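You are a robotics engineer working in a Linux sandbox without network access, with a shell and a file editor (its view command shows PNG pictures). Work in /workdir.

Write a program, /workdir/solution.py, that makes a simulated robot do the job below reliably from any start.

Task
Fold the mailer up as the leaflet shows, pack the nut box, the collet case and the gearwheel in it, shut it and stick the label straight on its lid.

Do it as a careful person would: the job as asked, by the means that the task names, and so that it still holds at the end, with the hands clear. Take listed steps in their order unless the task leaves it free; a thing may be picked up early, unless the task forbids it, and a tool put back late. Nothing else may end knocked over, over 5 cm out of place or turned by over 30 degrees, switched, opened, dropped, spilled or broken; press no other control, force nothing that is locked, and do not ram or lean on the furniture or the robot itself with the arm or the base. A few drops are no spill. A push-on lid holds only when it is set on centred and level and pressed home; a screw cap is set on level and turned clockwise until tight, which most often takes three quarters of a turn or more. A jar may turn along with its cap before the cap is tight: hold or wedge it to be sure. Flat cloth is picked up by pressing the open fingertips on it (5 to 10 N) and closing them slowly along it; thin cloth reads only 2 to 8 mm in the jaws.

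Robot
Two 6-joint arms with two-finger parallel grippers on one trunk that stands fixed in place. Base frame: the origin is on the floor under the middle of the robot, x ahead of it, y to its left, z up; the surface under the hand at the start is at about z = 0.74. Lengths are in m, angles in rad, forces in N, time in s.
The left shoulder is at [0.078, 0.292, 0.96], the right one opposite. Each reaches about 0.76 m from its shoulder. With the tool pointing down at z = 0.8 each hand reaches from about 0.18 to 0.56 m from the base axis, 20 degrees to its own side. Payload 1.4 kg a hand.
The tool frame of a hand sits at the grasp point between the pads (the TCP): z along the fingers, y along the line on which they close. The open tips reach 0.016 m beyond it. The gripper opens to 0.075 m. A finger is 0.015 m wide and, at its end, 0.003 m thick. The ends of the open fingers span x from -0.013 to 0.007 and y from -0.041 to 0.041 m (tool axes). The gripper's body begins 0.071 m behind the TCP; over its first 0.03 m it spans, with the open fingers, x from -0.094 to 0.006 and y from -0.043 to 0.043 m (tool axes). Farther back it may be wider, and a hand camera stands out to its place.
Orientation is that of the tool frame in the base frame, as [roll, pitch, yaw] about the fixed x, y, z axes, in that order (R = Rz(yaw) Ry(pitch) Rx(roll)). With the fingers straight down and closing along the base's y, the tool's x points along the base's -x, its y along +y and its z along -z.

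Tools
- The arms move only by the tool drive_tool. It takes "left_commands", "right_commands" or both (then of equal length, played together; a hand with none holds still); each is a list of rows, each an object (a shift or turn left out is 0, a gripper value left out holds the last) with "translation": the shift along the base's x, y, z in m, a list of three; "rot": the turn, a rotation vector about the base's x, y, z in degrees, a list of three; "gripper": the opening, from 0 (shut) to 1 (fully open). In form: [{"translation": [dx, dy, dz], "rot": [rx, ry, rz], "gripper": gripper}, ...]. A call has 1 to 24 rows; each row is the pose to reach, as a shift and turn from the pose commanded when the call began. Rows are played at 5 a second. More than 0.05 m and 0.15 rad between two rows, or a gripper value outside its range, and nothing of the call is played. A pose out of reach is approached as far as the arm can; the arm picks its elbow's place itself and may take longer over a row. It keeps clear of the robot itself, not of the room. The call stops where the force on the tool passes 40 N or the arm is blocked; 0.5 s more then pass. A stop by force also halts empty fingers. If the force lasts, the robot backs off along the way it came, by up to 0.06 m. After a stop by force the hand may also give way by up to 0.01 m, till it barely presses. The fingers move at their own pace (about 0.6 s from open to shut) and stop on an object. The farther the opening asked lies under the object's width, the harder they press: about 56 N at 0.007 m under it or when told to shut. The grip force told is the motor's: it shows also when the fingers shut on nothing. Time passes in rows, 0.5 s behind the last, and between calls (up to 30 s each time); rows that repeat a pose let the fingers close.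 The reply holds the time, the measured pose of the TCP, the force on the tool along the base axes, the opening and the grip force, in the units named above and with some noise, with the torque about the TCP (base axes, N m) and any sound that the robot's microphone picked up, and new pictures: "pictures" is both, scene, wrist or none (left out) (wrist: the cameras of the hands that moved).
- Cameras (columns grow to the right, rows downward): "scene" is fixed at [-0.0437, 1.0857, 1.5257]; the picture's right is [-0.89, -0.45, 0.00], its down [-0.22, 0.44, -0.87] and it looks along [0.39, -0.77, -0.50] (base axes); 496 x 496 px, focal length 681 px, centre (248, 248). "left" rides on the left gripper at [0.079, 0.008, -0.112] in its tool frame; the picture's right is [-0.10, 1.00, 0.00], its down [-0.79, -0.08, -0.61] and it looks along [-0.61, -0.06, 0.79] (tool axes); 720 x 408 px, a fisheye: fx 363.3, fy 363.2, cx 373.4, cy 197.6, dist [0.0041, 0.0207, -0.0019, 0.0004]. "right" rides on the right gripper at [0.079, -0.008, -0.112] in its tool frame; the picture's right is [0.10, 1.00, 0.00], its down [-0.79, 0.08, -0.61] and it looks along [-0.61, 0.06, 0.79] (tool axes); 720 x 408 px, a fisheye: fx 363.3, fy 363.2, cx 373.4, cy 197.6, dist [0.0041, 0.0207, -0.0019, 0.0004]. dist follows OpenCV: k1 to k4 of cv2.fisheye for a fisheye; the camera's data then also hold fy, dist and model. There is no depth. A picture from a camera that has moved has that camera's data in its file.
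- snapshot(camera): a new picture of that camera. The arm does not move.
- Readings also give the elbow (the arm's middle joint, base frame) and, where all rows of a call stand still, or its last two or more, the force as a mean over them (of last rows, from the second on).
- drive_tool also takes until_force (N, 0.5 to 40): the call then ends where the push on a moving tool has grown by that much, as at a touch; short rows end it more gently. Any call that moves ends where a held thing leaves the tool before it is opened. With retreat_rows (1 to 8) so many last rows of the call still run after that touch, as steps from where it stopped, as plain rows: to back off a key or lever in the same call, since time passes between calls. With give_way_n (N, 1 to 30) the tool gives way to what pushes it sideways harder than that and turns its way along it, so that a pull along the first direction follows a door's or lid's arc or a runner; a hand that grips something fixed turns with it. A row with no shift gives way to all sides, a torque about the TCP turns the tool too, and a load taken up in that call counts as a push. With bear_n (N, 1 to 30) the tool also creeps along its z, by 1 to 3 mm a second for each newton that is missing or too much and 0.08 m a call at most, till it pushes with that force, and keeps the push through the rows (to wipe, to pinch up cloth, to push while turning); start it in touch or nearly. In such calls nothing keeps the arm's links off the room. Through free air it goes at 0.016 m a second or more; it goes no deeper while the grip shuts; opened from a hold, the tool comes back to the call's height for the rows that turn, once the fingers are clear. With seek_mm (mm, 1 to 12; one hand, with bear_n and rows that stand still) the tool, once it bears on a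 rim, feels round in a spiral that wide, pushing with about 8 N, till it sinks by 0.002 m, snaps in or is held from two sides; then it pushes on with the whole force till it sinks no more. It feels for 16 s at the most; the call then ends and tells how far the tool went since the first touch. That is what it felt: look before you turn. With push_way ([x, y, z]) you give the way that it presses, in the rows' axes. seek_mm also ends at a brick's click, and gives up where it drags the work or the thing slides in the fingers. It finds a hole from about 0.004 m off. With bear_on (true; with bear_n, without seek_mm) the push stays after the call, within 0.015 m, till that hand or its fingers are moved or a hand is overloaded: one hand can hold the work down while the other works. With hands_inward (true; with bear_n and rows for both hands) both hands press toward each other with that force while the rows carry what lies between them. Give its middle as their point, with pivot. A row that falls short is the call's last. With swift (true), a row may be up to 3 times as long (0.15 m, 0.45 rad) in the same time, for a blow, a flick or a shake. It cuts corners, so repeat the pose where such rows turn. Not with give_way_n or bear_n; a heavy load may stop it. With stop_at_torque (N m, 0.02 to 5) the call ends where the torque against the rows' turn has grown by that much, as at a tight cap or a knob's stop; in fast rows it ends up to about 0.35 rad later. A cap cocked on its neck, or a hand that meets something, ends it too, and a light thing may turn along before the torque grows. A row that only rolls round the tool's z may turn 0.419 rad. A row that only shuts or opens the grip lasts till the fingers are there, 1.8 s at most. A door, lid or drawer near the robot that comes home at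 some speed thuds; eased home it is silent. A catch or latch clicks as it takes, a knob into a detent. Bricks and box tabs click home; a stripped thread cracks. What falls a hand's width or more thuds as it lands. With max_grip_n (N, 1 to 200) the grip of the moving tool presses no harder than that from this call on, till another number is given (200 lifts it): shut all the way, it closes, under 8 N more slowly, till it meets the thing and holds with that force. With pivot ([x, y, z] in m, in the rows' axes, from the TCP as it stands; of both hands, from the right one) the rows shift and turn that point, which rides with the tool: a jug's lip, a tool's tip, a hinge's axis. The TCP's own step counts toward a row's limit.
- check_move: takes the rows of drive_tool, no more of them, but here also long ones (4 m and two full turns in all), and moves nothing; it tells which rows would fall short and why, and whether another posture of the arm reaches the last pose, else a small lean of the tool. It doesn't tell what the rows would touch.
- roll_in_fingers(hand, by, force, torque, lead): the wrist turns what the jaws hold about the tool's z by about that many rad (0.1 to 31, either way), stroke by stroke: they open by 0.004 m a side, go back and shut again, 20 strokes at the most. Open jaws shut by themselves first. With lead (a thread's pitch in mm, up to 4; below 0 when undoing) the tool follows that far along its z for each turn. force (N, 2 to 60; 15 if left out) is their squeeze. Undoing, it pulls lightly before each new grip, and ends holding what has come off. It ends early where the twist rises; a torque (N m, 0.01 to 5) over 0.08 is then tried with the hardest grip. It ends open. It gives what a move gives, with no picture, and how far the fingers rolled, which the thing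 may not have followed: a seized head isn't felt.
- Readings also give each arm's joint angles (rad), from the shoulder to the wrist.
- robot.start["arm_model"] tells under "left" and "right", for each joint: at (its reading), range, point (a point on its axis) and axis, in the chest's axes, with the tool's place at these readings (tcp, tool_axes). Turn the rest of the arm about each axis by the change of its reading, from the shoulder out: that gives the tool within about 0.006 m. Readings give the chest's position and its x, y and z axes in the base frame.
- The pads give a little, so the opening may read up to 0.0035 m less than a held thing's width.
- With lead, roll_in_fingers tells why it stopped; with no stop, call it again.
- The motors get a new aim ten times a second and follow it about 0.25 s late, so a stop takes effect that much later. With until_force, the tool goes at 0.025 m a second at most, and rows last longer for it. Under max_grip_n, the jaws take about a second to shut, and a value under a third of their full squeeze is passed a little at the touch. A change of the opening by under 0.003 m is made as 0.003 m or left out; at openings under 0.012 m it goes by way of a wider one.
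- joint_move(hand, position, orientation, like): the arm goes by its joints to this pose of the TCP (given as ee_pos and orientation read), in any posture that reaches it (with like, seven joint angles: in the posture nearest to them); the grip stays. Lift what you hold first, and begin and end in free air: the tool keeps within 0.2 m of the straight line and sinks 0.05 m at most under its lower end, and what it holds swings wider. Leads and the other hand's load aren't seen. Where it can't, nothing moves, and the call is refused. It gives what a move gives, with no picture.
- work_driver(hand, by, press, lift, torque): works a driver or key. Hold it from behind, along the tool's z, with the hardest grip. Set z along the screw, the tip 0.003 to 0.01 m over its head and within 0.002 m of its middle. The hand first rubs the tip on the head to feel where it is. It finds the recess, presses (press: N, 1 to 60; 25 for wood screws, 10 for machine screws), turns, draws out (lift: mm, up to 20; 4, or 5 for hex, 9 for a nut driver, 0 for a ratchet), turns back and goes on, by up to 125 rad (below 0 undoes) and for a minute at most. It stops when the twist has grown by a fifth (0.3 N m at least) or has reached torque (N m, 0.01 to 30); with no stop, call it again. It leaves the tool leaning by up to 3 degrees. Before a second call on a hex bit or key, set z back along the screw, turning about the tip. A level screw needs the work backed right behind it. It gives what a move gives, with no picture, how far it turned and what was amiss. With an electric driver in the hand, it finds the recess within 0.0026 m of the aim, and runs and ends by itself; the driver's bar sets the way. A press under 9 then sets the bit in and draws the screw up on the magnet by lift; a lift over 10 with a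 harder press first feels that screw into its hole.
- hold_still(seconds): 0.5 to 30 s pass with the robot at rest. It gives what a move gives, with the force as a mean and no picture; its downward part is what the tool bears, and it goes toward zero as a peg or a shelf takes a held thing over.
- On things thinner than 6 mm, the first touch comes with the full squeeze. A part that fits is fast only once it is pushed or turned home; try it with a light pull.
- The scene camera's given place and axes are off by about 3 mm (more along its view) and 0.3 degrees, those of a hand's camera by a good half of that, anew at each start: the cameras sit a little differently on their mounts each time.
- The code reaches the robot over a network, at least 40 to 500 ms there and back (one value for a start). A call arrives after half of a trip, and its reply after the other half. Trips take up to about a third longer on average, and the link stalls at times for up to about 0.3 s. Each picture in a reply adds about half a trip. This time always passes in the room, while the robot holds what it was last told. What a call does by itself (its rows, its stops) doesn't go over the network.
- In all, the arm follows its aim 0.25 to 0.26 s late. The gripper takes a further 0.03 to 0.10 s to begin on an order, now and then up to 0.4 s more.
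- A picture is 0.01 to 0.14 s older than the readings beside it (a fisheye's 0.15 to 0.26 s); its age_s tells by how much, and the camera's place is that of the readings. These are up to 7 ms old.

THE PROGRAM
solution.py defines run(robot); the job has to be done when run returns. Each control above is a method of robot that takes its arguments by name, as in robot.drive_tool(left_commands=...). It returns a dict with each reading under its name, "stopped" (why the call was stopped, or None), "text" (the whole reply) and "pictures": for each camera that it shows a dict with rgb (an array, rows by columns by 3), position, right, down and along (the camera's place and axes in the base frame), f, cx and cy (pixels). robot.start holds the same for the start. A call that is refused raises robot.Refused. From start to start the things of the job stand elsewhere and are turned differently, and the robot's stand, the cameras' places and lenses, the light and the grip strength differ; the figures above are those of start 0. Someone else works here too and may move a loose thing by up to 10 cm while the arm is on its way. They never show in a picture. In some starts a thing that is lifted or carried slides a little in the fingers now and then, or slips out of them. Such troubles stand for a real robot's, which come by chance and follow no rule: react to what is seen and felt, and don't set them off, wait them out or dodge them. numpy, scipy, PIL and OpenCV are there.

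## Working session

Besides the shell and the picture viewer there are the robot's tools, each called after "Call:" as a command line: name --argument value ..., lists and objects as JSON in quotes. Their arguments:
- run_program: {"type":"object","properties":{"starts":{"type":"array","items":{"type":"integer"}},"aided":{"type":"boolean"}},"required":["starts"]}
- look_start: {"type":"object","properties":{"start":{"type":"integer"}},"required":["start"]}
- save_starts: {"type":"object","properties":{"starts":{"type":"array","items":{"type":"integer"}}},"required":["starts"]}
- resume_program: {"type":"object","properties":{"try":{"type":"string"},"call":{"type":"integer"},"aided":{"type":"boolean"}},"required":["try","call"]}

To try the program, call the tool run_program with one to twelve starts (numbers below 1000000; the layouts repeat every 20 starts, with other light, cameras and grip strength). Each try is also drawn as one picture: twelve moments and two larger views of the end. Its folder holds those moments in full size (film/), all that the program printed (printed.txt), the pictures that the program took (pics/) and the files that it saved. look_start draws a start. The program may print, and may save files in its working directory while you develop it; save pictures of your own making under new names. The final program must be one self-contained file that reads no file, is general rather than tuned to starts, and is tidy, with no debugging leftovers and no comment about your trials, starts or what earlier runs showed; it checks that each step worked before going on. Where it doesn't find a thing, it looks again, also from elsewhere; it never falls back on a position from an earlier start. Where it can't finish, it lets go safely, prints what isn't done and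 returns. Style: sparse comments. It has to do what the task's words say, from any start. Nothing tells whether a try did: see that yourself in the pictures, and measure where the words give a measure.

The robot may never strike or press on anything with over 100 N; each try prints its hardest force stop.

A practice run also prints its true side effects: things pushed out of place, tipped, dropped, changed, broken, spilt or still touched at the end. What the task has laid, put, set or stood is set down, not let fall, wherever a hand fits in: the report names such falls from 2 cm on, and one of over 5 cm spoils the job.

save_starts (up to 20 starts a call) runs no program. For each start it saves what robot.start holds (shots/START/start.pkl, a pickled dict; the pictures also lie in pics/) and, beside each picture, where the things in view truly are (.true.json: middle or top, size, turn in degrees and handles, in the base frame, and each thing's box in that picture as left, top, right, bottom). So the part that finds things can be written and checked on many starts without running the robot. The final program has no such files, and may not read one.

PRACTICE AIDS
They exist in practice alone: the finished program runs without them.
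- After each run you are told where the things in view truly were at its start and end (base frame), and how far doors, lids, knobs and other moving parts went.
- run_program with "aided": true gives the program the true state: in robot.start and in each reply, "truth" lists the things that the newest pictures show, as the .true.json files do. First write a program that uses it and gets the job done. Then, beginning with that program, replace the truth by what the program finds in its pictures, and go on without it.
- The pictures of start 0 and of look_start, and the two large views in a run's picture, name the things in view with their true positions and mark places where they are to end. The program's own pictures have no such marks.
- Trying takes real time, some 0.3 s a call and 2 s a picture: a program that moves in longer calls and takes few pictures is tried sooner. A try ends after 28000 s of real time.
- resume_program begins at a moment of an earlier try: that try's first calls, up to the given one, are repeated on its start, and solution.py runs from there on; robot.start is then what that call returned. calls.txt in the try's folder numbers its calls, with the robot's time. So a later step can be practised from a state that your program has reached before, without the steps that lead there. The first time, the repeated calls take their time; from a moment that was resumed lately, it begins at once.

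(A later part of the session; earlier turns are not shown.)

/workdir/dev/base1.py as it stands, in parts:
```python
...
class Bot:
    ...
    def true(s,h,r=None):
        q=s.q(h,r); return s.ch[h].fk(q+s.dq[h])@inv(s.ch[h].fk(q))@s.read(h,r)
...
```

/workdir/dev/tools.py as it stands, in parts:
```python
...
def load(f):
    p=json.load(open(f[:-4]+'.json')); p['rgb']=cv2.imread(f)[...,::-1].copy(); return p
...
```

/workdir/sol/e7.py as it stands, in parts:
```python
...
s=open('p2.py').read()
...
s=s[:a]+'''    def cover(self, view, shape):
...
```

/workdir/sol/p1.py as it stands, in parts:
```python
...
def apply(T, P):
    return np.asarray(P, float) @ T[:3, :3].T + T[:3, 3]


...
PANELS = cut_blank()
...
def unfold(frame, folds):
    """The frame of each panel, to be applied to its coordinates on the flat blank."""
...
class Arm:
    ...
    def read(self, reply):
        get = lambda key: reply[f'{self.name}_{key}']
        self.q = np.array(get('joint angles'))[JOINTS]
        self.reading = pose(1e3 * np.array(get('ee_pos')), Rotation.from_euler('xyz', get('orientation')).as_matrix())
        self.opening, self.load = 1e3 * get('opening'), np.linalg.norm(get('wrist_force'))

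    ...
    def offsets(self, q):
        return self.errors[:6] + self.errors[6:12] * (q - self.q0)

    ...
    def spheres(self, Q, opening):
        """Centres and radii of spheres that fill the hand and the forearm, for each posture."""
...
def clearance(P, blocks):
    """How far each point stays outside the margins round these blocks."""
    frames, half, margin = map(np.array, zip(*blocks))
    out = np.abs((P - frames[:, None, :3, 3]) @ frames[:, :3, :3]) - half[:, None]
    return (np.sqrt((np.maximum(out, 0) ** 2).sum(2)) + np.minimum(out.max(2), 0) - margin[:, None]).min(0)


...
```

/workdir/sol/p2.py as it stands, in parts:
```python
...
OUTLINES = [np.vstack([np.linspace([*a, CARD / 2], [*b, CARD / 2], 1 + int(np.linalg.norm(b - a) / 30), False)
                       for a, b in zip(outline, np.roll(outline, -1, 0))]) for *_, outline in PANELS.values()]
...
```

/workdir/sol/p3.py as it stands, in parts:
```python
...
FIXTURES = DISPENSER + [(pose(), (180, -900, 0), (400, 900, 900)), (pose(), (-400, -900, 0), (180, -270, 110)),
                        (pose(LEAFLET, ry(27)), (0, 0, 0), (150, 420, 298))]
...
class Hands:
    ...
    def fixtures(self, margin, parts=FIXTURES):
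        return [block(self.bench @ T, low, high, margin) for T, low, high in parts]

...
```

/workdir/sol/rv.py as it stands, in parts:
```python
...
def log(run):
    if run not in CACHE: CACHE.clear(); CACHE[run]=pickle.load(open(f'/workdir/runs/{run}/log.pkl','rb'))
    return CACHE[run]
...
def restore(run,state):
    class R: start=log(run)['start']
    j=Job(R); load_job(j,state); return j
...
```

View /workdir/v/a.png

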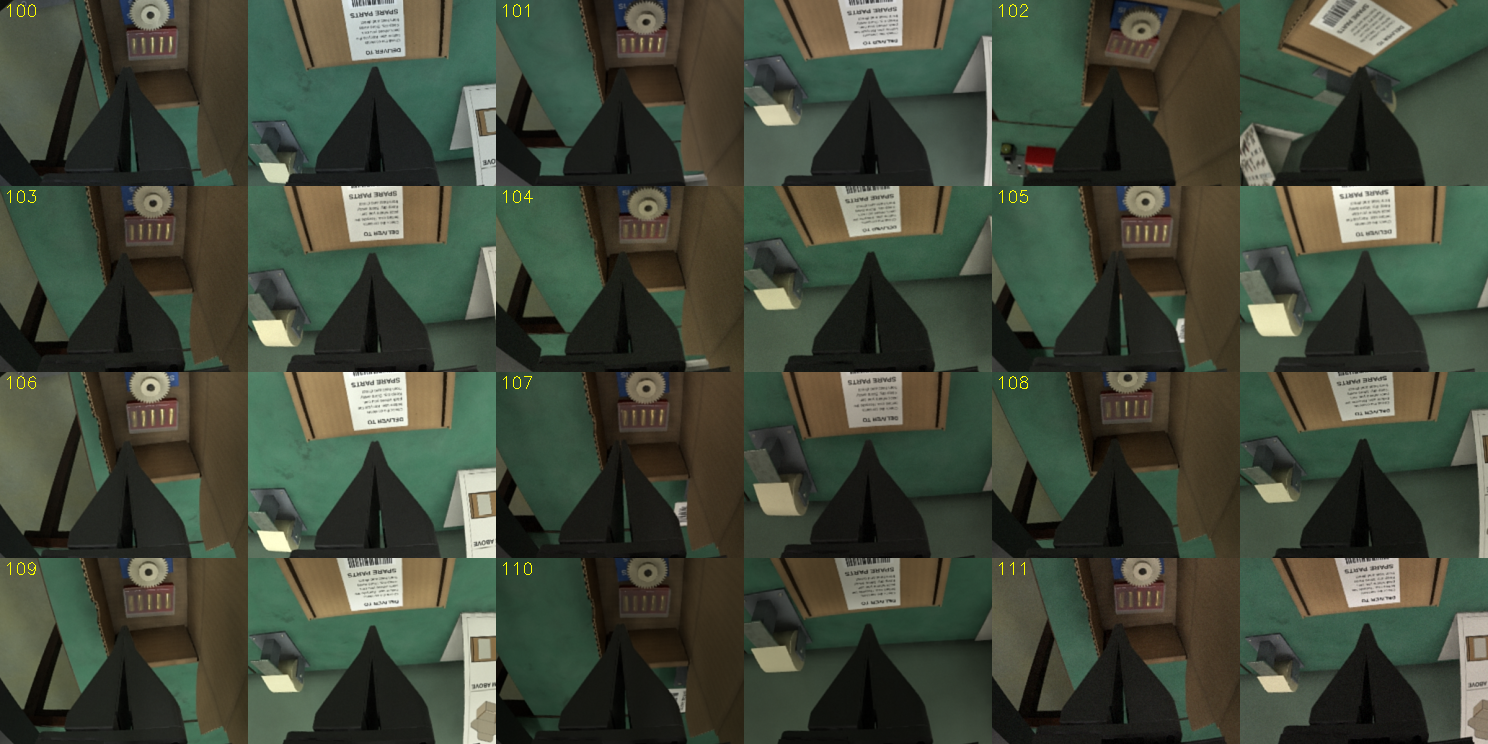

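```bash
cd /workdir/sol; export OMP_NUM_THREADS=1 OPENBLAS_NUM_THREADS=1; cat > leaf.py <<'E'
import pickle,glob,numpy as np,sys
for f in sorted(glob.glob(f'/workdir/runs/{sys.argv[1]}_*/log.pkl')):
    L=pickle.load(open(f,'rb')); last=None; out=[]
    for c in L['calls']:
        t=[t for t in c['truth'] or [] if t['name']=='leaflet']
        if t:
            p=np.r_[np.array(t[0]['centre'][:2])*1e3,t[0]['yaw']]
            if last is not None and np.abs(p-last[1]).max()>4: out.append(f"n{last[0]}-{c['n']} {c['where'][0].split(':')[0]} {(p-last[1]).round(0).astype(int).tolist()}")
            last=c['n'],p
    if out: print(f.split('/')[3],'L',int(f.split('start')[1].split('/')[0])%20,'; '.join(out))
E
python3 leaf.py '1[23][1259]'
```

```text
121_start22 L 2 n131-373 fold_ear [17, 7, 4]
122_start42 L 2 n36-536 pack [22, 45, 0]
122_start57 L 17 n49-486 pack [8, 7, 2]
125_start62 L 2 n148-544 pack [19, 4, 5]
125_start77 L 17 n68-540 pack [10, 9, 2]
129_start82 L 2 n147-543 pack [15, 8, 4]
132_start202 L 2 n155-412 fold_ear [16, 7, 4]
```

```bash
cd /workdir/sol; export OMP_NUM_THREADS=1 OPENBLAS_NUM_THREADS=1; cat > leaf2.py <<'E'
import sys; a=sys.argv[1:]; sys.argv=sys.argv[:1]
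__name__='x'; exec(open('rv.py').read())
for run in a:
    run=run.replace('_','_start'); L=log(run); acts=L['acts']; out={}
    for c in L['calls']:
        e=[s for s in L['sees'] if s['n']>=c['n']]
        if not e or e[0]['before']['job']['bench'] is None: continue
        if e[0] is not globals().get('E0'): E0=e[0]; j=restore(run,E0['before'])
        B=j.fixtures(0,FIXTURES[-1:]); vals={}
        for arm in j.arms:
            q=c['arms'][arm.name[0]]['q']; C,r=arm.spheres([q+arm.offsets(q)],1e3*0+c['arms'][arm.name[0]]['opening']); d=clearance(C[0],B)-r; vals[arm.name[0]]=d.min(),d.argmin()
        T=unfold(c['frame'],E0['folds']); d=[clearance(apply(T[k],o),B).min() for k,o in zip(PANELS,OUTLINES)]; vals['m']=min(d),list(PANELS)[int(np.argmin(d))]
        for k,(d,w) in vals.items():
            key=k,'.'.join(x.split(':')[0] for x in c['where'][:3])
            if d<4 and d<out.get(key,(99,))[0]: out[key]=d,w,c['n']
    print(run,'; '.join(f'{k[0]} {k[1]} {d:.0f} {w} n{n}' for k,(d,w,n) in out.items()))
E
python3 leaf2.py 122_42 129_82 125_77
```

```text
122_start42 m survey.snap -2 flap n8; m survey.stand_by.travel -2 flap n12; m survey.travel -2 flap n7; m clear_bench.find_item.views_of -2 flap n23; m clear_bench.park.pick -2 flap n26; m clear_bench.park.set_down -2 flap n31; m clear_bench.park.find_item -2 flap n35; m raise_front.bring_to.slide -24 left wing n64; m raise_front.bring_to.look -24 left wing n65; l fold_ear -1 38 n398; l fold_side.pry 3 11 n427; l fold_wing.fold_in.travel -4 26 n689
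129_start82 m survey.snap -3 flap n6; m survey.stand_by.travel -3 flap n3; m survey.travel -3 flap n4; m clear_bench.find_item.views_of -1 flap n23; m clear_bench.park.pick -1 flap n26; m clear_bench.park.set_down -1 flap n31; m clear_bench.park.find_item -1 flap n35; m raise_front.bring_to.slide -1 flap n37; m raise_front.bring_to.look -1 flap n50; m raise_back.bring_to.release 3 left wing n133; m raise_back.bring_to.stand_by 3 left wing n135; m raise_back.bring_to.hold_front 3 left wing n137; m fold_side.look.travel 4 left outer n371; m fold_side.look.snap 4 left outer n374; m fold_side.swing.travel 4 left outer n330; m fold_side.swing 4 left outer n332; m fold_side.swing.follow 4 left outer n334; m fold_side.swing.wait 4 left outer n339; m fold_side.roll_over.travel 4 left outer n345; m fold_side.roll_over 4 left outer n347; m fold_side.latch 4 left outer n352; m fold_ear.hold_for.bring_to 2 left outer n375; l fold_ear -1 38 n401; l fold_wing.fold_in.travel 2 26 n697
125_start77 m survey.snap -10 left wing n10; m survey.stand_by.travel -8 left wing n11; m survey.travel -10 left wing n9; m clear_bench.find_item.views_of -4 left wing n21; m clear_bench.park.pick -4 left wing n23; m clear_bench.park.set_down -4 left wing n28; m clear_bench.park.find_item -4 left wing n32; m raise_front.bring_to.slide -4 left wing n52; m raise_back.bring_to.release 3 left wing n120; m raise_back.bring_to.stand_by 3 left wing n122; m raise_back.bring_to.hold_front 3 left wing n124
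```

View /workdir/runs/135_start102/film.png

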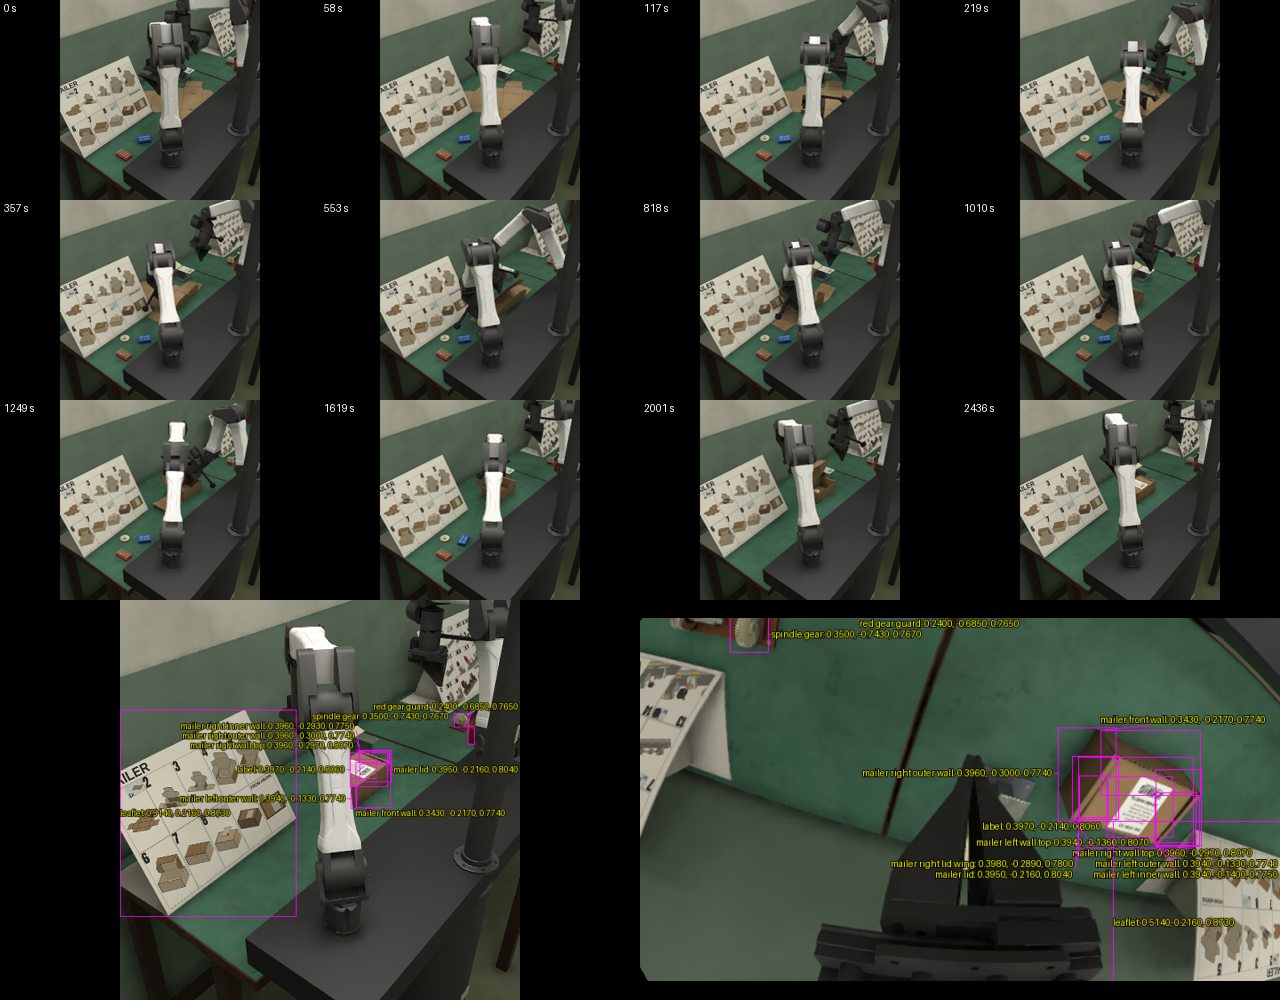

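```bash
cd /workdir/sol; python3 - <<'E'
import json,glob
for f in glob.glob('/workdir/shots/2/pics/*.true.json')+glob.glob('/workdir/shots/22/pics/*.true.json'):
    T=json.load(open(f)); T=T if isinstance(T,list) else list(T.values())[0]
    print([{k:v for k,v in t.items() if k in('centre','middle','size','yaw')} for t in T if t['name']=='leaflet'])
E
head -3 /workdir/runs/135_start102/calls.txt | cut -c1-200; grep -c snapshot /workdir/runs/135_start10[12]/calls.txt
```

```text
1 0.2 s snapshot
2 0.7 s snapshot
3 4.2 s drive_tool
/workdir/runs/135_start101/calls.txt:80
/workdir/runs/135_start102/calls.txt:99Traceback (most recent call last):
  File "<stdin>", line 4, in <module>
TypeError: 'float' object is not iterable
```

```bash
cd /workdir/sol; export OMP_NUM_THREADS=1 OPENBLAS_NUM_THREADS=1; python3 - <<'E'
import pickle,glob,numpy as np
R={}
for f in sorted(glob.glob('/workdir/runs/12[1259]_*/log.pkl')):
    L=pickle.load(open(f,'rb')); lay=int(f.split('start')[1].split('/')[0])%20
    first=lambda name: next(((c['n'],t) for c in L['calls'] for t in c['truth'] or [] if t['name']==name),None)
    a,b=first('leaflet'),first('label')
    if a and (lay not in R or a[0]<R[lay][0]): R[lay]=a[0],(1e3*(np.array(a[1]['centre'])-b[1]['centre']))[:2].round().astype(int).tolist(),round(a[1]['yaw']),b[1]['centre'][:2]
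    if lay==2: print(a[1].get('size'))
for k in sorted(R): print(k,R[k],end=' | ')
print()
L=pickle.load(open('/workdir/runs/132_start202/log.pkl','rb'))
for s in L['sees']:
    if 100<s['n']<420 and s['TF'] is not None:
        T,F=s['TF'],s['frame']; h=lambda T:np.degrees(np.arctan2(T[1,0],T[0,0]))
        print(s['n'],s['where'][0].split(':')[0],T[:2,3].round(),round(h(T)),'est',F[:2,3].round(),round(h(F)),end=' | ')
print(s['before']['job']['bench'][:2,3])
E
```

```text
[0.42, 0.193, 0.265]
[0.42, 0.193, 0.265]
[0.42, 0.193, 0.265]
[0.42, 0.193, 0.265]
0 (1, [22, 589], -88, [0.61, -0.28]) | 1 (21, [79, 584], -92, [0.51, -0.33]) | 2 (1, [38, 591], -91, [0.46, -0.38]) | 3 (1, [75, 584], -89, [0.51, -0.28]) | 4 (21, [74, 592], -91, [0.51, -0.33]) | 5 (1, [74, 585], -90, [0.46, -0.18]) | 6 (21, [56, 581], -89, [0.61, -0.28]) | 7 (1, [74, 585], -90, [0.46, -0.23]) | 8 (1, [74, 585], -90, [0.51, -0.33]) | 9 (32, [74, 573], -91, [0.56, -0.28]) | 10 (1, [76, 591], -88, [0.46, -0.23]) | 11 (21, [61, 584], -89, [0.56, -0.33]) | 12 (21, [74, 585], -90, [0.51, -0.18]) | 13 (467, [72, 584], -88, [0.56, -0.38]) | 14 (21, [20, 584], -88, [0.61, -0.28]) | 15 (36, [50, 587], -90, [0.51, -0.33]) | 16 (21, [74, 585], -90, [0.61, -0.28]) | 17 (1, [56, 581], -96, [0.46, -0.33]) | 18 (22, [66, 586], -92, [0.51, -0.33]) | 19 (21, [74, 585], -90, [0.56, -0.33]) | 
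117 start_afresh [ 360. -163.] 2 est [ 347. -166.] 1 | 120 start_afresh [ 360. -163.] 2 est [ 346. -168.] 2 | 140 raise_front [ 367. -165.] 7 est [ 353. -168.] 5 | 155 raise_back [ 321. -156.] 1 est [ 307. -159.] 0 | 176 raise_back [ 321. -156.] 1 est [ 308. -159.] 0 | 201 raise_back [ 321. -156.] 1 est [ 308. -159.] 0 | 203 raise_back [ 321. -156.] 1 est [ 307. -160.] 0 | 222 raise_back [ 320. -156.] 1 est [ 307. -159.] 0 | 239 fold_ear [375. -77.] 1 est [363. -81.] 0 | 257 fold_ear [375. -77.] 1 est [363. -82.] 0 | 268 fold_ear [375. -77.] 1 est [363. -82.] 0 | 283 fold_side [376. -77.] 1 est [364. -82.] 0 | 285 fold_side [376. -77.] 1 est [364. -82.] 0 | 287 fold_side [376. -77.] 1 est [364. -82.] 0 | 290 fold_side [376. -77.] 1 est [364. -81.] 0 | 293 fold_side [376. -77.] 1 est [364. -81.] 0 | 305 fold_side [376. -77.] 1 est [364. -81.] 0 | 307 fold_side [376. -77.] 1 est [364. -81.] 0 | 309 fold_side [376. -77.] 1 est [364. -81.] 0 | 327 fold_side [376. -77.] 0 est [364. -81.] 0 | 341 fold_side [376. -77.] 0 est [364. -81.] 0 | 356 fold_side [376. -77.] 0 est [364. -81.] 0 | 394 fold_side [379. -73.] 2 est [367. -78.] 1 | 412 fold_ear [ 376. -245.] -3 est [ 361. -247.] -3 | [ 443.92464809 -384.38630587]
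```

Call:
run_program --starts '[112,113,114,115,116,117,118,119,122,130,137,133]' --aided false

```text
start 112: the program ran to its end; ended at 1440 s after 578 calls; force stops 2, the hardest at 40 N; side effects: none; picture: runs/136_start112/film.png
truly, at the start (base frame, m): mailer middle [0.334, 0.018, 0.741], turned -110.0 degrees; nut box middle [0.424, 0.475, 0.748], turned 154.0 degrees; mailer inside top [0.337, 0.016, 0.743], turned -110.0 degrees; collet case middle [0.298, 0.319, 0.748], turned -47.0 degrees; gearwheel middle [0.412, 0.383, 0.748], turned -169.0 degrees; label middle [0.51, -0.18, 0.806], turned -90.0 degrees; red gear guard middle [0.29, -0.485, 0.765], turned -90.0 degrees; motor module middle [0.19, -0.481, 0.766], turned -90.0 degrees; spindle gear middle [0.4, -0.543, 0.767], turned 0.0 degrees; headstock middle [0.219, -0.575, 0.776], turned -90.0 degrees; mailer right inner wall middle [0.27, -0.158, 0.741], turned to -0.0 degrees (shut 90.0, open 0.0); mailer right wall top middle [0.281, -0.125, 0.741], turned to -0.0 degrees (shut 90.0, open 0.0); chuck spindle middle [0.4, -0.629, 0.767], turned -2.0 degrees; mailer right back ear middle [0.376, -0.107, 0.741], turned to 0.0 degrees (shut 90.0, open 0.0); mailer right outer wall middle [0.294, -0.091, 0.741], turned to -0.0 degrees (shut 90.0, open 0.0); mailer right lid wing middle [0.457, -0.129, 0.741], turned to 0.0 degrees (shut 90.0, open 0.0)
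truly, at the end (base frame, m): mailer middle [0.374, 0.101, 0.741], turned -90.0 degrees; nut box middle [0.424, 0.475, 0.748], turned 154.0 degrees; mailer inside top [0.378, 0.101, 0.743], turned -90.0 degrees; collet case middle [0.251, 0.358, 0.748], turned -70.0 degrees; gearwheel middle [0.412, 0.383, 0.748], turned -169.0 degrees; label middle [0.51, -0.18, 0.806], turned -90.0 degrees; mailer right wall top middle [0.374, -0.028, 0.792], turned to 8.6 degrees (shut 90.0, open 0.0); mailer right inner wall middle [0.374, -0.003, 0.812], turned to 92.6 degrees (shut 90.0, open 0.0); mailer left lid wing middle [0.442, 0.197, 0.855], turned to 0.1 degrees (shut 90.0, open 0.0); mailer right lid wing middle [0.436, 0.006, 0.856], turned to 15.2 degrees (shut 90.0, open 0.0); mailer left inner wall middle [0.374, 0.288, 0.743], turned to 0.4 degrees (shut 90.0, open 0.0); mailer left front ear middle [0.307, 0.204, 0.769], turned to -6.3 degrees (shut 90.0, open 0.0); mailer left wall top middle [0.374, 0.253, 0.742], turned to 0.7 degrees (shut 90.0, open 0.0); mailer right front ear middle [0.329, 0.012, 0.778], turned to 66.5 degrees (shut 90.0, open 0.0); mailer right outer wall middle [0.374, -0.004, 0.766], turned to 47.5 degrees (shut 90.0, open 0.0); mailer left outer wall middle [0.374, 0.217, 0.742], turned to 0.6 degrees (shut 90.0, open 0.0)
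truly, parts that move: mailer right inner wall turns from 90 (shut) to 0 (open) degrees: -0 at the start, -0 to 154.4 on the way, 92.6 at the end; mailer right wall top turns from 90 (shut) to 0 (open) degrees: -0 at the start, -0 to 20 on the way, 8.6 at the end; mailer right back ear turns from 90 (shut) to 0 (open) degrees: 0 at the start, -16.1 to 145.7 on the way, 86.2 at the end; mailer right outer wall turns from 90 (shut) to 0 (open) degrees: -0 at the start, -7.4 to 92.7 on the way, 47.5 at the end; mailer right lid wing turns from 90 (shut) to 0 (open) degrees: 0 at the start, 0 to 55 on the way, 15.2 at the end; mailer left inner wall turns from 90 (shut) to 0 (open) degrees: -0 at the start, -0 to 0.4 on the way, 0.4 at the end; mailer left front ear turns from 90 (shut) to 0 (open) degrees: -0 at the start, -21.6 to -0 on the way, -6.3 at the end; mailer left wall top turns from 90 (shut) to 0 (open) degrees: -0 at the start, -0.1 to 0.7 on the way, 0.7 at the end
Not done: folding the right side, and all that follows.

start 113: the program ran to its end; ended at 1798 s after 697 calls; force stops 0; side effects: none; picture: runs/136_start113/film.png
truly, at the start (base frame, m): mailer middle [0.369, -0.182, 0.741], turned -73.0 degrees; nut box middle [0.381, 0.227, 0.748], turned -13.0 degrees; mailer inside top [0.373, -0.181, 0.743], turned -73.0 degrees; collet case middle [0.452, 0.144, 0.748], turned 104.0 degrees; gearwheel middle [0.428, 0.311, 0.748], turned -2.0 degrees; label middle [0.56, -0.38, 0.806], turned -90.0 degrees; mailer front wall middle [0.29, -0.207, 0.741], turned to 0.0 degrees (shut 90.0, open 0.0); mailer left front ear middle [0.26, -0.109, 0.741], turned to -0.0 degrees (shut 90.0, open 0.0); mailer left outer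 wall middle [0.335, -0.072, 0.741], turned to -0.0 degrees (shut 90.0, open 0.0); mailer right front ear middle [0.321, -0.305, 0.741], turned to -0.0 degrees (shut 90.0, open 0.0); mailer left wall top middle [0.324, -0.037, 0.741], turned to -0.0 degrees (shut 90.0, open 0.0); mailer back wall middle [0.45, -0.158, 0.741], turned to -0.0 degrees (shut 90.0, open 0.0); mailer right outer wall middle [0.404, -0.293, 0.741], turned to -0.0 degrees (shut 90.0, open 0.0); mailer left inner wall middle [0.314, -0.004, 0.741], turned to -0.0 degrees (shut 90.0, open 0.0); mailer left back ear middle [0.418, -0.06, 0.741], turned to 0.0 degrees (shut 90.0, open 0.0); mailer right wall top middle [0.414, -0.328, 0.741], turned to -0.0 degrees (shut 90.0, open 0.0)
truly, at the end (base frame, m): mailer middle [0.384, -0.163, 0.741], turned -88.0 degrees; label middle [0.385, -0.16, 0.806], turned -86.0 degrees; mailer left wall top middle [0.381, -0.083, 0.807], turned to 89.2 degrees (shut 90.0, open 0.0); mailer right wall top middle [0.388, -0.243, 0.807], turned to 89.7 degrees (shut 90.0, open 0.0); mailer left front ear middle [0.352, -0.084, 0.773], turned to 89.4 degrees (shut 90.0, open 0.0); mailer left outer wall middle [0.381, -0.08, 0.774], turned to 89.6 degrees (shut 90.0, open 0.0); mailer right outer wall middle [0.388, -0.247, 0.774], turned to 89.6 degrees (shut 90.0, open 0.0); mailer left lid wing middle [0.383, -0.092, 0.78], turned to 91.5 degrees (shut 90.0, open 0.0); mailer left inner wall middle [0.381, -0.087, 0.775], turned to 90.2 degrees (shut 90.0, open 0.0); mailer right inner wall middle [0.388, -0.239, 0.775], turned to 89.6 degrees (shut 90.0, open 0.0); mailer right lid wing middle [0.389, -0.234, 0.78], turned to 92.5 degrees (shut 90.0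, open 0.0); red gear guard middle [0.34, -0.685, 0.765], turned -90.0 degrees; mailer lid middle [0.385, -0.163, 0.804], turned to 91.5 degrees (shut 90.0, open 0.0); mailer front wall middle [0.332, -0.165, 0.774], turned to 89.2 degrees (shut 90.0, open 0.0); motor module middle [0.24, -0.681, 0.766], turned -90.0 degrees; mailer tuck flap middle [0.335, -0.165, 0.773], turned to 88.1 degrees (shut 90.0, open 0.0)
truly, parts that move: mailer front wall turns from 90 (shut) to 0 (open) degrees: 0 at the start, 0 to 145.4 on the way, 89.2 at the end; mailer left front ear turns from 90 (shut) to 0 (open) degrees: -0 at the start, -24.8 to 140.6 on the way, 89.4 at the end; mailer left outer wall turns from 90 (shut) to 0 (open) degrees: -0 at the start, -0 to 90.4 on the way, 89.6 at the end; mailer right front ear turns from 90 (shut) to 0 (open) degrees: -0 at the start, -24.8 to 135.2 on the way, 89.4 at the end; mailer left wall top turns from 90 (shut) to 0 (open) degrees: -0 at the start, -0.1 to 90.2 on the way, 89.2 at the end; mailer back wall turns from 90 (shut) to 0 (open) degrees: -0 at the start, -0 to 143.1 on the way, 91.2 at the end; mailer right outer wall turns from 90 (shut) to 0 (open) degrees: -0 at the start, -0 to 90.4 on the way, 89.6 at the end; mailer left inner wall turns from 90 (shut) to 0 (open) degrees: -0 at the start, -0 to 154.4 on the way, 90.2 at the end
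The mailer is folded, packed, shut and labelled.

start 114: the program ran to its end; ended at 2035 s after 738 calls; force stops 0; side effects: none; picture: runs/136_start114/film.png
truly, at the start (base frame, m): mailer middle [0.4, -0.088, 0.741], turned -108.0 degrees; nut box middle [0.39, 0.203, 0.748], turned 142.0 degrees; mailer inside top [0.404, -0.09, 0.743], turned -108.0 degrees; collet case middle [0.435, 0.286, 0.748], turned 78.0 degrees; gearwheel middle [0.397, 0.403, 0.748], turned 139.0 degrees; label middle [0.61, -0.28, 0.806], turned -90.0 degrees; motor module middle [0.29, -0.581, 0.766], turned -90.0 degrees; red gear guard middle [0.39, -0.584, 0.765], turned -90.0 degrees; mailer left front ear middle [0.354, 0.035, 0.741], turned to -0.0 degrees (shut 90.0, open 0.0); mailer right inner wall middle [0.341, -0.266, 0.741], turned to -0.0 degrees (shut 90.0, open 0.0); mailer left inner wall middle [0.459, 0.089, 0.741], turned to -0.0 degrees (shut 90.0, open 0.0); mailer left wall top middle [0.448, 0.056, 0.741], turned to -0.0 degrees (shut 90.0, open 0.0); headstock middle [0.32, -0.675, 0.776], turned -90.0 degrees; mailer left outer wall middle [0.436, 0.022, 0.741], turned to -0.0 degrees (shut 90.0, open 0.0); mailer right wall top middle [0.352, -0.233, 0.741], turned to -0.0 degrees (shut 90.0, open 0.0); mailer front wall middle [0.32, -0.062, 0.741], turned to 0.0 degrees (shut 90.0, open 0.0)
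truly, at the end (base frame, m): label middle [0.392, -0.041, 0.806], turned -88.0 degrees; mailer right wall top middle [0.393, -0.125, 0.807], turned to 89.4 degrees (shut 90.0, open 0.0); mailer left wall top middle [0.386, 0.035, 0.807], turned to 88.9 degrees (shut 90.0, open 0.0); mailer right outer wall middle [0.393, -0.128, 0.774], turned to 89.6 degrees (shut 90.0, open 0.0); mailer left outer wall middle [0.386, 0.039, 0.774], turned to 89.6 degrees (shut 90.0, open 0.0); mailer right inner wall middle [0.393, -0.121, 0.775], turned to 89.9 degrees (shut 90.0, open 0.0); mailer right lid wing middle [0.394, -0.116, 0.78], turned to 92.3 degrees (shut 90.0, open 0.0); mailer left inner wall middle [0.386, 0.031, 0.775], turned to 90.5 degrees (shut 90.0, open 0.0); mailer left lid wing middle [0.388, 0.025, 0.78], turned to 95.1 degrees (shut 90.0, open 0.0); mailer lid middle [0.39, -0.045, 0.804], turned to 91.5 degrees (shut 90.0, open 0.0); mailer front wall middle [0.338, -0.047, 0.774], turned to 89.2 degrees (shut 90.0, open 0.0); red gear guard middle [0.39, -0.584, 0.765], turned -90.0 degrees; mailer tuck flap middle [0.341, -0.047, 0.773], turned to 88.1 degrees (shut 90.0, open 0.0); motor module middle [0.29, -0.581, 0.766], turned -90.0 degrees; mailer back wall middle [0.44, -0.043, 0.774], turned to 91.2 degrees (shut 90.0, open 0.0); leaflet middle [0.63, 0.304, 0.873], turned -88.0 degrees
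truly, parts that move: mailer left front ear turns from 90 (shut) to 0 (open) degrees: -0 at the start, -20.9 to 141.7 on the way, 89.4 at the end; mailer right inner wall turns from 90 (shut) to 0 (open) degrees: -0 at the start, -0 to 154.2 on the way, 89.9 at the end; mailer left inner wall turns from 90 (shut) to 0 (open) degrees: -0 at the start, -0 to 154.6 on the way, 90.5 at the end; mailer left wall top turns from 90 (shut) to 0 (open) degrees: -0 at the start, -0.7 to 90.8 on the way, 88.9 at the end; mailer left outer wall turns from 90 (shut) to 0 (open) degrees: -0 at the start, -0 to 90.4 on the way, 89.6 at the end; mailer right wall top turns from 90 (shut) to 0 (open) degrees: -0 at the start, -0 to 91.4 on the way, 89.4 at the end; mailer front wall turns from 90 (shut) to 0 (open) degrees: 0 at the start, 0 to 144 on the way, 89.2 at the end; mailer right outer wall turns from 90 (shut) to 0 (open) degrees: -0 at the start, -0 to 90.4 on the way, 89.6 at the end
The mailer is folded, packed, shut and labelled.

start 115: the program ran to its end; ended at 1993 s after 769 calls; force stops 0; side effects: none; picture: runs/136_start115/film.png
truly, at the start (base frame, m): mailer middle [0.332, -0.126, 0.741], turned -81.0 degrees; nut box middle [0.331, 0.133, 0.748], turned 179.0 degrees; mailer inside top [0.336, -0.126, 0.743], turned -81.0 degrees; collet case middle [0.261, 0.178, 0.748], turned 99.0 degrees; gearwheel middle [0.347, 0.329, 0.748], turned 159.0 degrees; label middle [0.51, -0.33, 0.806], turned -90.0 degrees; mailer right outer wall middle [0.351, -0.241, 0.741], turned to -0.0 degrees (shut 90.0, open 0.0); mailer left inner wall middle [0.302, 0.058, 0.741], turned to -0.0 degrees (shut 90.0, open 0.0); mailer right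 wall top middle [0.356, -0.276, 0.741], turned to -0.0 degrees (shut 90.0, open 0.0); mailer right back ear middle [0.43, -0.214, 0.741], turned to 0.0 degrees (shut 90.0, open 0.0); mailer right front ear middle [0.267, -0.241, 0.741], turned to -0.0 degrees (shut 90.0, open 0.0); mailer left wall top middle [0.308, 0.024, 0.741], turned to -0.0 degrees (shut 90.0, open 0.0); mailer back wall middle [0.415, -0.113, 0.741], turned to -0.0 degrees (shut 90.0, open 0.0); mailer right inner wall middle [0.362, -0.311, 0.741], turned to -0.0 degrees (shut 90.0, open 0.0); mailer front wall middle [0.249, -0.14, 0.741], turned to 0.0 degrees (shut 90.0, open 0.0); mailer left outer wall middle [0.313, -0.012, 0.741], turned to -0.0 degrees (shut 90.0, open 0.0)
truly, at the end (base frame, m): label middle [0.403, -0.13, 0.806], turned -87.0 degrees; mailer left wall top middle [0.402, -0.054, 0.807], turned to 87.1 degrees (shut 90.0, open 0.0); mailer right wall top middle [0.406, -0.214, 0.807], turned to 89.1 degrees (shut 90.0, open 0.0); mailer left outer wall middle [0.402, -0.051, 0.774], turned to 89.6 degrees (shut 90.0, open 0.0); mailer right outer wall middle [0.406, -0.218, 0.774], turned to 89.6 degrees (shut 90.0, open 0.0); mailer left inner wall middle [0.402, -0.058, 0.775], turned to 92.3 degrees (shut 90.0, open 0.0); mailer right lid wing middle [0.407, -0.206, 0.78], turned to 90.7 degrees (shut 90.0, open 0.0); mailer right inner wall middle [0.406, -0.21, 0.775], turned to 90.3 degrees (shut 90.0, open 0.0); leaflet middle [0.56, 0.257, 0.873], turned -90.0 degrees; red gear guard middle [0.29, -0.635, 0.765], turned -90.0 degrees; mailer lid middle [0.404, -0.134, 0.804], turned to 91.5 degrees (shut 90.0, open 0.0); mailer front wall middle [0.352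, -0.135, 0.774], turned to 89.2 degrees (shut 90.0, open 0.0); mailer tuck flap middle [0.355, -0.135, 0.773], turned to 88.1 degrees (shut 90.0, open 0.0); motor module middle [0.19, -0.631, 0.766], turned -90.0 degrees; mailer back wall middle [0.455, -0.133, 0.774], turned to 91.2 degrees (shut 90.0, open 0.0); spindle gear middle [0.4, -0.693, 0.767], turned 0.0 degrees
truly, parts that move: mailer right outer wall turns from 90 (shut) to 0 (open) degrees: -0 at the start, -0 to 90.4 on the way, 89.6 at the end; mailer left inner wall turns from 90 (shut) to 0 (open) degrees: -0 at the start, -0 to 154.5 on the way, 92.3 at the end; mailer right wall top turns from 90 (shut) to 0 (open) degrees: -0 at the start, -0 to 92.1 on the way, 89.1 at the end; mailer right back ear turns from 90 (shut) to 0 (open) degrees: 0 at the start, -17.2 to 144.3 on the way, 89.5 at the end; mailer right front ear turns from 90 (shut) to 0 (open) degrees: -0 at the start, -14.8 to 136.4 on the way, 89.4 at the end; mailer left wall top turns from 90 (shut) to 0 (open) degrees: -0 at the start, -0.1 to 88.6 on the way, 87.1 at the end; mailer back wall turns from 90 (shut) to 0 (open) degrees: -0 at the start, -0 to 144 on the way, 91.2 at the end; mailer right inner wall turns from 90 (shut) to 0 (open) degrees: -0 at the start, -0 to 154.2 on the way, 90.3 at the end
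The mailer is folded, packed, shut and labelled.

start 116: the program ran to its end; ended at 2079 s after 750 calls; force stops 0; side effects: none; picture: runs/136_start116/film.png
truly, at the start (base frame, m): mailer middle [0.442, -0.062, 0.741], turned -111.0 degrees; nut box middle [0.468, 0.281, 0.748], turned -126.0 degrees; mailer inside top [0.446, -0.063, 0.743], turned -111.0 degrees; collet case middle [0.407, 0.163, 0.748], turned 119.0 degrees; gearwheel middle [0.429, 0.388, 0.748], turned 144.0 degrees; label middle [0.61, -0.28, 0.806], turned -90.0 degrees; motor module middle [0.29, -0.581, 0.766], turned -90.0 degrees; red gear guard middle [0.39, -0.584, 0.765], turned -90.0 degrees; mailer left front ear middle [0.402, 0.064, 0.741], turned to -0.0 degrees (shut 90.0, open 0.0); mailer left inner wall middle [0.51, 0.112, 0.741], turned to -0.0 degrees (shut 90.0, open 0.0); mailer left wall top middle [0.497, 0.08, 0.741], turned to -0.0 degrees (shut 90.0, open 0.0); headstock middle [0.32, -0.675, 0.776], turned -90.0 degrees; mailer left outer wall middle [0.484, 0.046, 0.741], turned to -0.0 degrees (shut 90.0, open 0.0); mailer right inner wall middle [0.375, -0.236, 0.741], turned to -0.0 degrees (shut 90.0, open 0.0); mailer front wall middle [0.364, -0.031, 0.741], turned to 0.0 degrees (shut 90.0, open 0.0); mailer right wall top middle [0.387, -0.203, 0.741], turned to -0.0 degrees (shut 90.0, open 0.0)
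truly, at the end (base frame, m): label middle [0.393, -0.039, 0.806], turned -89.0 degrees; mailer right wall top middle [0.394, -0.124, 0.807], turned to 89.4 degrees (shut 90.0, open 0.0); mailer left wall top middle [0.391, 0.036, 0.807], turned to 85.7 degrees (shut 90.0, open 0.0); mailer right outer wall middle [0.394, -0.128, 0.774], turned to 89.6 degrees (shut 90.0, open 0.0); mailer left outer wall middle [0.391, 0.039, 0.774], turned to 89.6 degrees (shut 90.0, open 0.0); mailer right inner wall middle [0.394, -0.121, 0.775], turned to 89.9 degrees (shut 90.0, open 0.0); mailer right lid wing middle [0.395, -0.115, 0.78], turned to 92.0 degrees (shut 90.0, open 0.0); mailer left inner wall middle [0.391, 0.032, 0.775], turned to 93.6 degrees (shut 90.0, open 0.0); mailer left lid wing middle [0.393, 0.026, 0.781], turned to 95.4 degrees (shut 90.0, open 0.0); mailer lid middle [0.393, -0.044, 0.804], turned to 91.5 degrees (shut 90.0, open 0.0); mailer front wall middle [0.341, -0.045, 0.774], turned to 89.2 degrees (shut 90.0, open 0.0); mailer tuck flap middle [0.344, -0.045, 0.773], turned to 88.1 degrees (shut 90.0, open 0.0); red gear guard middle [0.39, -0.584, 0.765], turned -90.0 degrees; motor module middle [0.29, -0.581, 0.766], turned -90.0 degrees; mailer back wall middle [0.443, -0.043, 0.774], turned to 91.2 degrees (shut 90.0, open 0.0); leaflet middle [0.684, 0.305, 0.873], turned -90.0 degrees
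truly, parts that move: mailer left front ear turns from 90 (shut) to 0 (open) degrees: -0 at the start, -12.6 to 142.6 on the way, 89.4 at the end; mailer left inner wall turns from 90 (shut) to 0 (open) degrees: -0 at the start, -0 to 154.3 on the way, 93.6 at the end; mailer left wall top turns from 90 (shut) to 0 (open) degrees: -0 at the start, -0.2 to 87 on the way, 85.7 at the end; mailer left outer wall turns from 90 (shut) to 0 (open) degrees: -0 at the start, -0 to 90.4 on the way, 89.6 at the end; mailer right inner wall turns from 90 (shut) to 0 (open) degrees: -0 at the start, -0 to 154.2 on the way, 89.9 at the end; mailer front wall turns from 90 (shut) to 0 (open) degrees: 0 at the start, -0.1 to 141 on the way, 89.2 at the end; mailer right wall top turns from 90 (shut) to 0 (open) degrees: -0 at the start, -0 to 91.9 on the way, 89.4 at the end; mailer right outer wall turns from 90 (shut) to 0 (open) degrees: -0 at the start, -0 to 90.4 on the way, 89.6 at the end
The mailer is folded, packed, shut and labelled.

start 117: the program ran to its end; ended at 2334 s after 790 calls; force stops 0; side effects: none; picture: runs/136_start117/film.png
truly, at the start (base frame, m): mailer middle [0.286, -0.083, 0.741], turned -90.0 degrees; nut box middle [0.355, 0.318, 0.748], turned -62.0 degrees; mailer inside top [0.29, -0.084, 0.743], turned -90.0 degrees; collet case middle [0.208, 0.142, 0.748], turned -105.0 degrees; gearwheel middle [0.31, 0.181, 0.748], turned -172.0 degrees; label middle [0.46, -0.33, 0.806], turned -90.0 degrees; mailer left inner wall middle [0.287, 0.103, 0.741], turned to -0.0 degrees (shut 90.0, open 0.0); mailer left wall top middle [0.287, 0.068, 0.741], turned to -0.0 degrees (shut 90.0, open 0.0); mailer left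 outer wall middle [0.287, 0.033, 0.741], turned to -0.0 degrees (shut 90.0, open 0.0); mailer left back ear middle [0.369, 0.019, 0.741], turned to 0.0 degrees (shut 90.0, open 0.0); mailer left front ear middle [0.204, 0.02, 0.741], turned to -0.0 degrees (shut 90.0, open 0.0); mailer right outer wall middle [0.285, -0.199, 0.741], turned to -0.0 degrees (shut 90.0, open 0.0); mailer left lid wing middle [0.453, 0.011, 0.741], turned to 0.0 degrees (shut 90.0, open 0.0); leaflet middle [0.516, 0.251, 0.873], turned -96.0 degrees; mailer right back ear middle [0.368, -0.187, 0.741], turned to 0.0 degrees (shut 90.0, open 0.0); mailer back wall middle [0.37, -0.084, 0.741], turned to -0.0 degrees (shut 90.0, open 0.0)
truly, at the end (base frame, m): mailer middle [0.378, -0.164, 0.741], turned -90.0 degrees; label middle [0.376, -0.162, 0.806], turned -90.0 degrees; mailer right wall top middle [0.378, -0.244, 0.807], turned to 88.9 degrees (shut 90.0, open 0.0); mailer left wall top middle [0.377, -0.084, 0.807], turned to 84.9 degrees (shut 90.0, open 0.0); mailer left front ear middle [0.348, -0.084, 0.773], turned to 89.4 degrees (shut 90.0, open 0.0); mailer right outer wall middle [0.378, -0.247, 0.774], turned to 89.6 degrees (shut 90.0, open 0.0); mailer left outer wall middle [0.377, -0.08, 0.774], turned to 89.6 degrees (shut 90.0, open 0.0); red gear guard middle [0.24, -0.635, 0.765], turned -90.0 degrees; mailer right lid wing middle [0.38, -0.236, 0.78], turned to 89.1 degrees (shut 90.0, open 0.0); mailer right inner wall middle [0.378, -0.24, 0.775], turned to 90.4 degrees (shut 90.0, open 0.0); mailer left inner wall middle [0.377, -0.087, 0.775], turned to 94.4 degrees (shut 90.0, open 0.0); mailer left lid wing middle [0.379, -0.093, 0.78], turned to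 93.2 degrees (shut 90.0, open 0.0); leaflet middle [0.519, 0.252, 0.873], turned -95.0 degrees; mailer lid middle [0.378, -0.164, 0.804], turned to 91.5 degrees (shut 90.0, open 0.0); spindle gear middle [0.35, -0.693, 0.767], turned 0.0 degrees; motor module middle [0.14, -0.631, 0.766], turned -90.0 degrees
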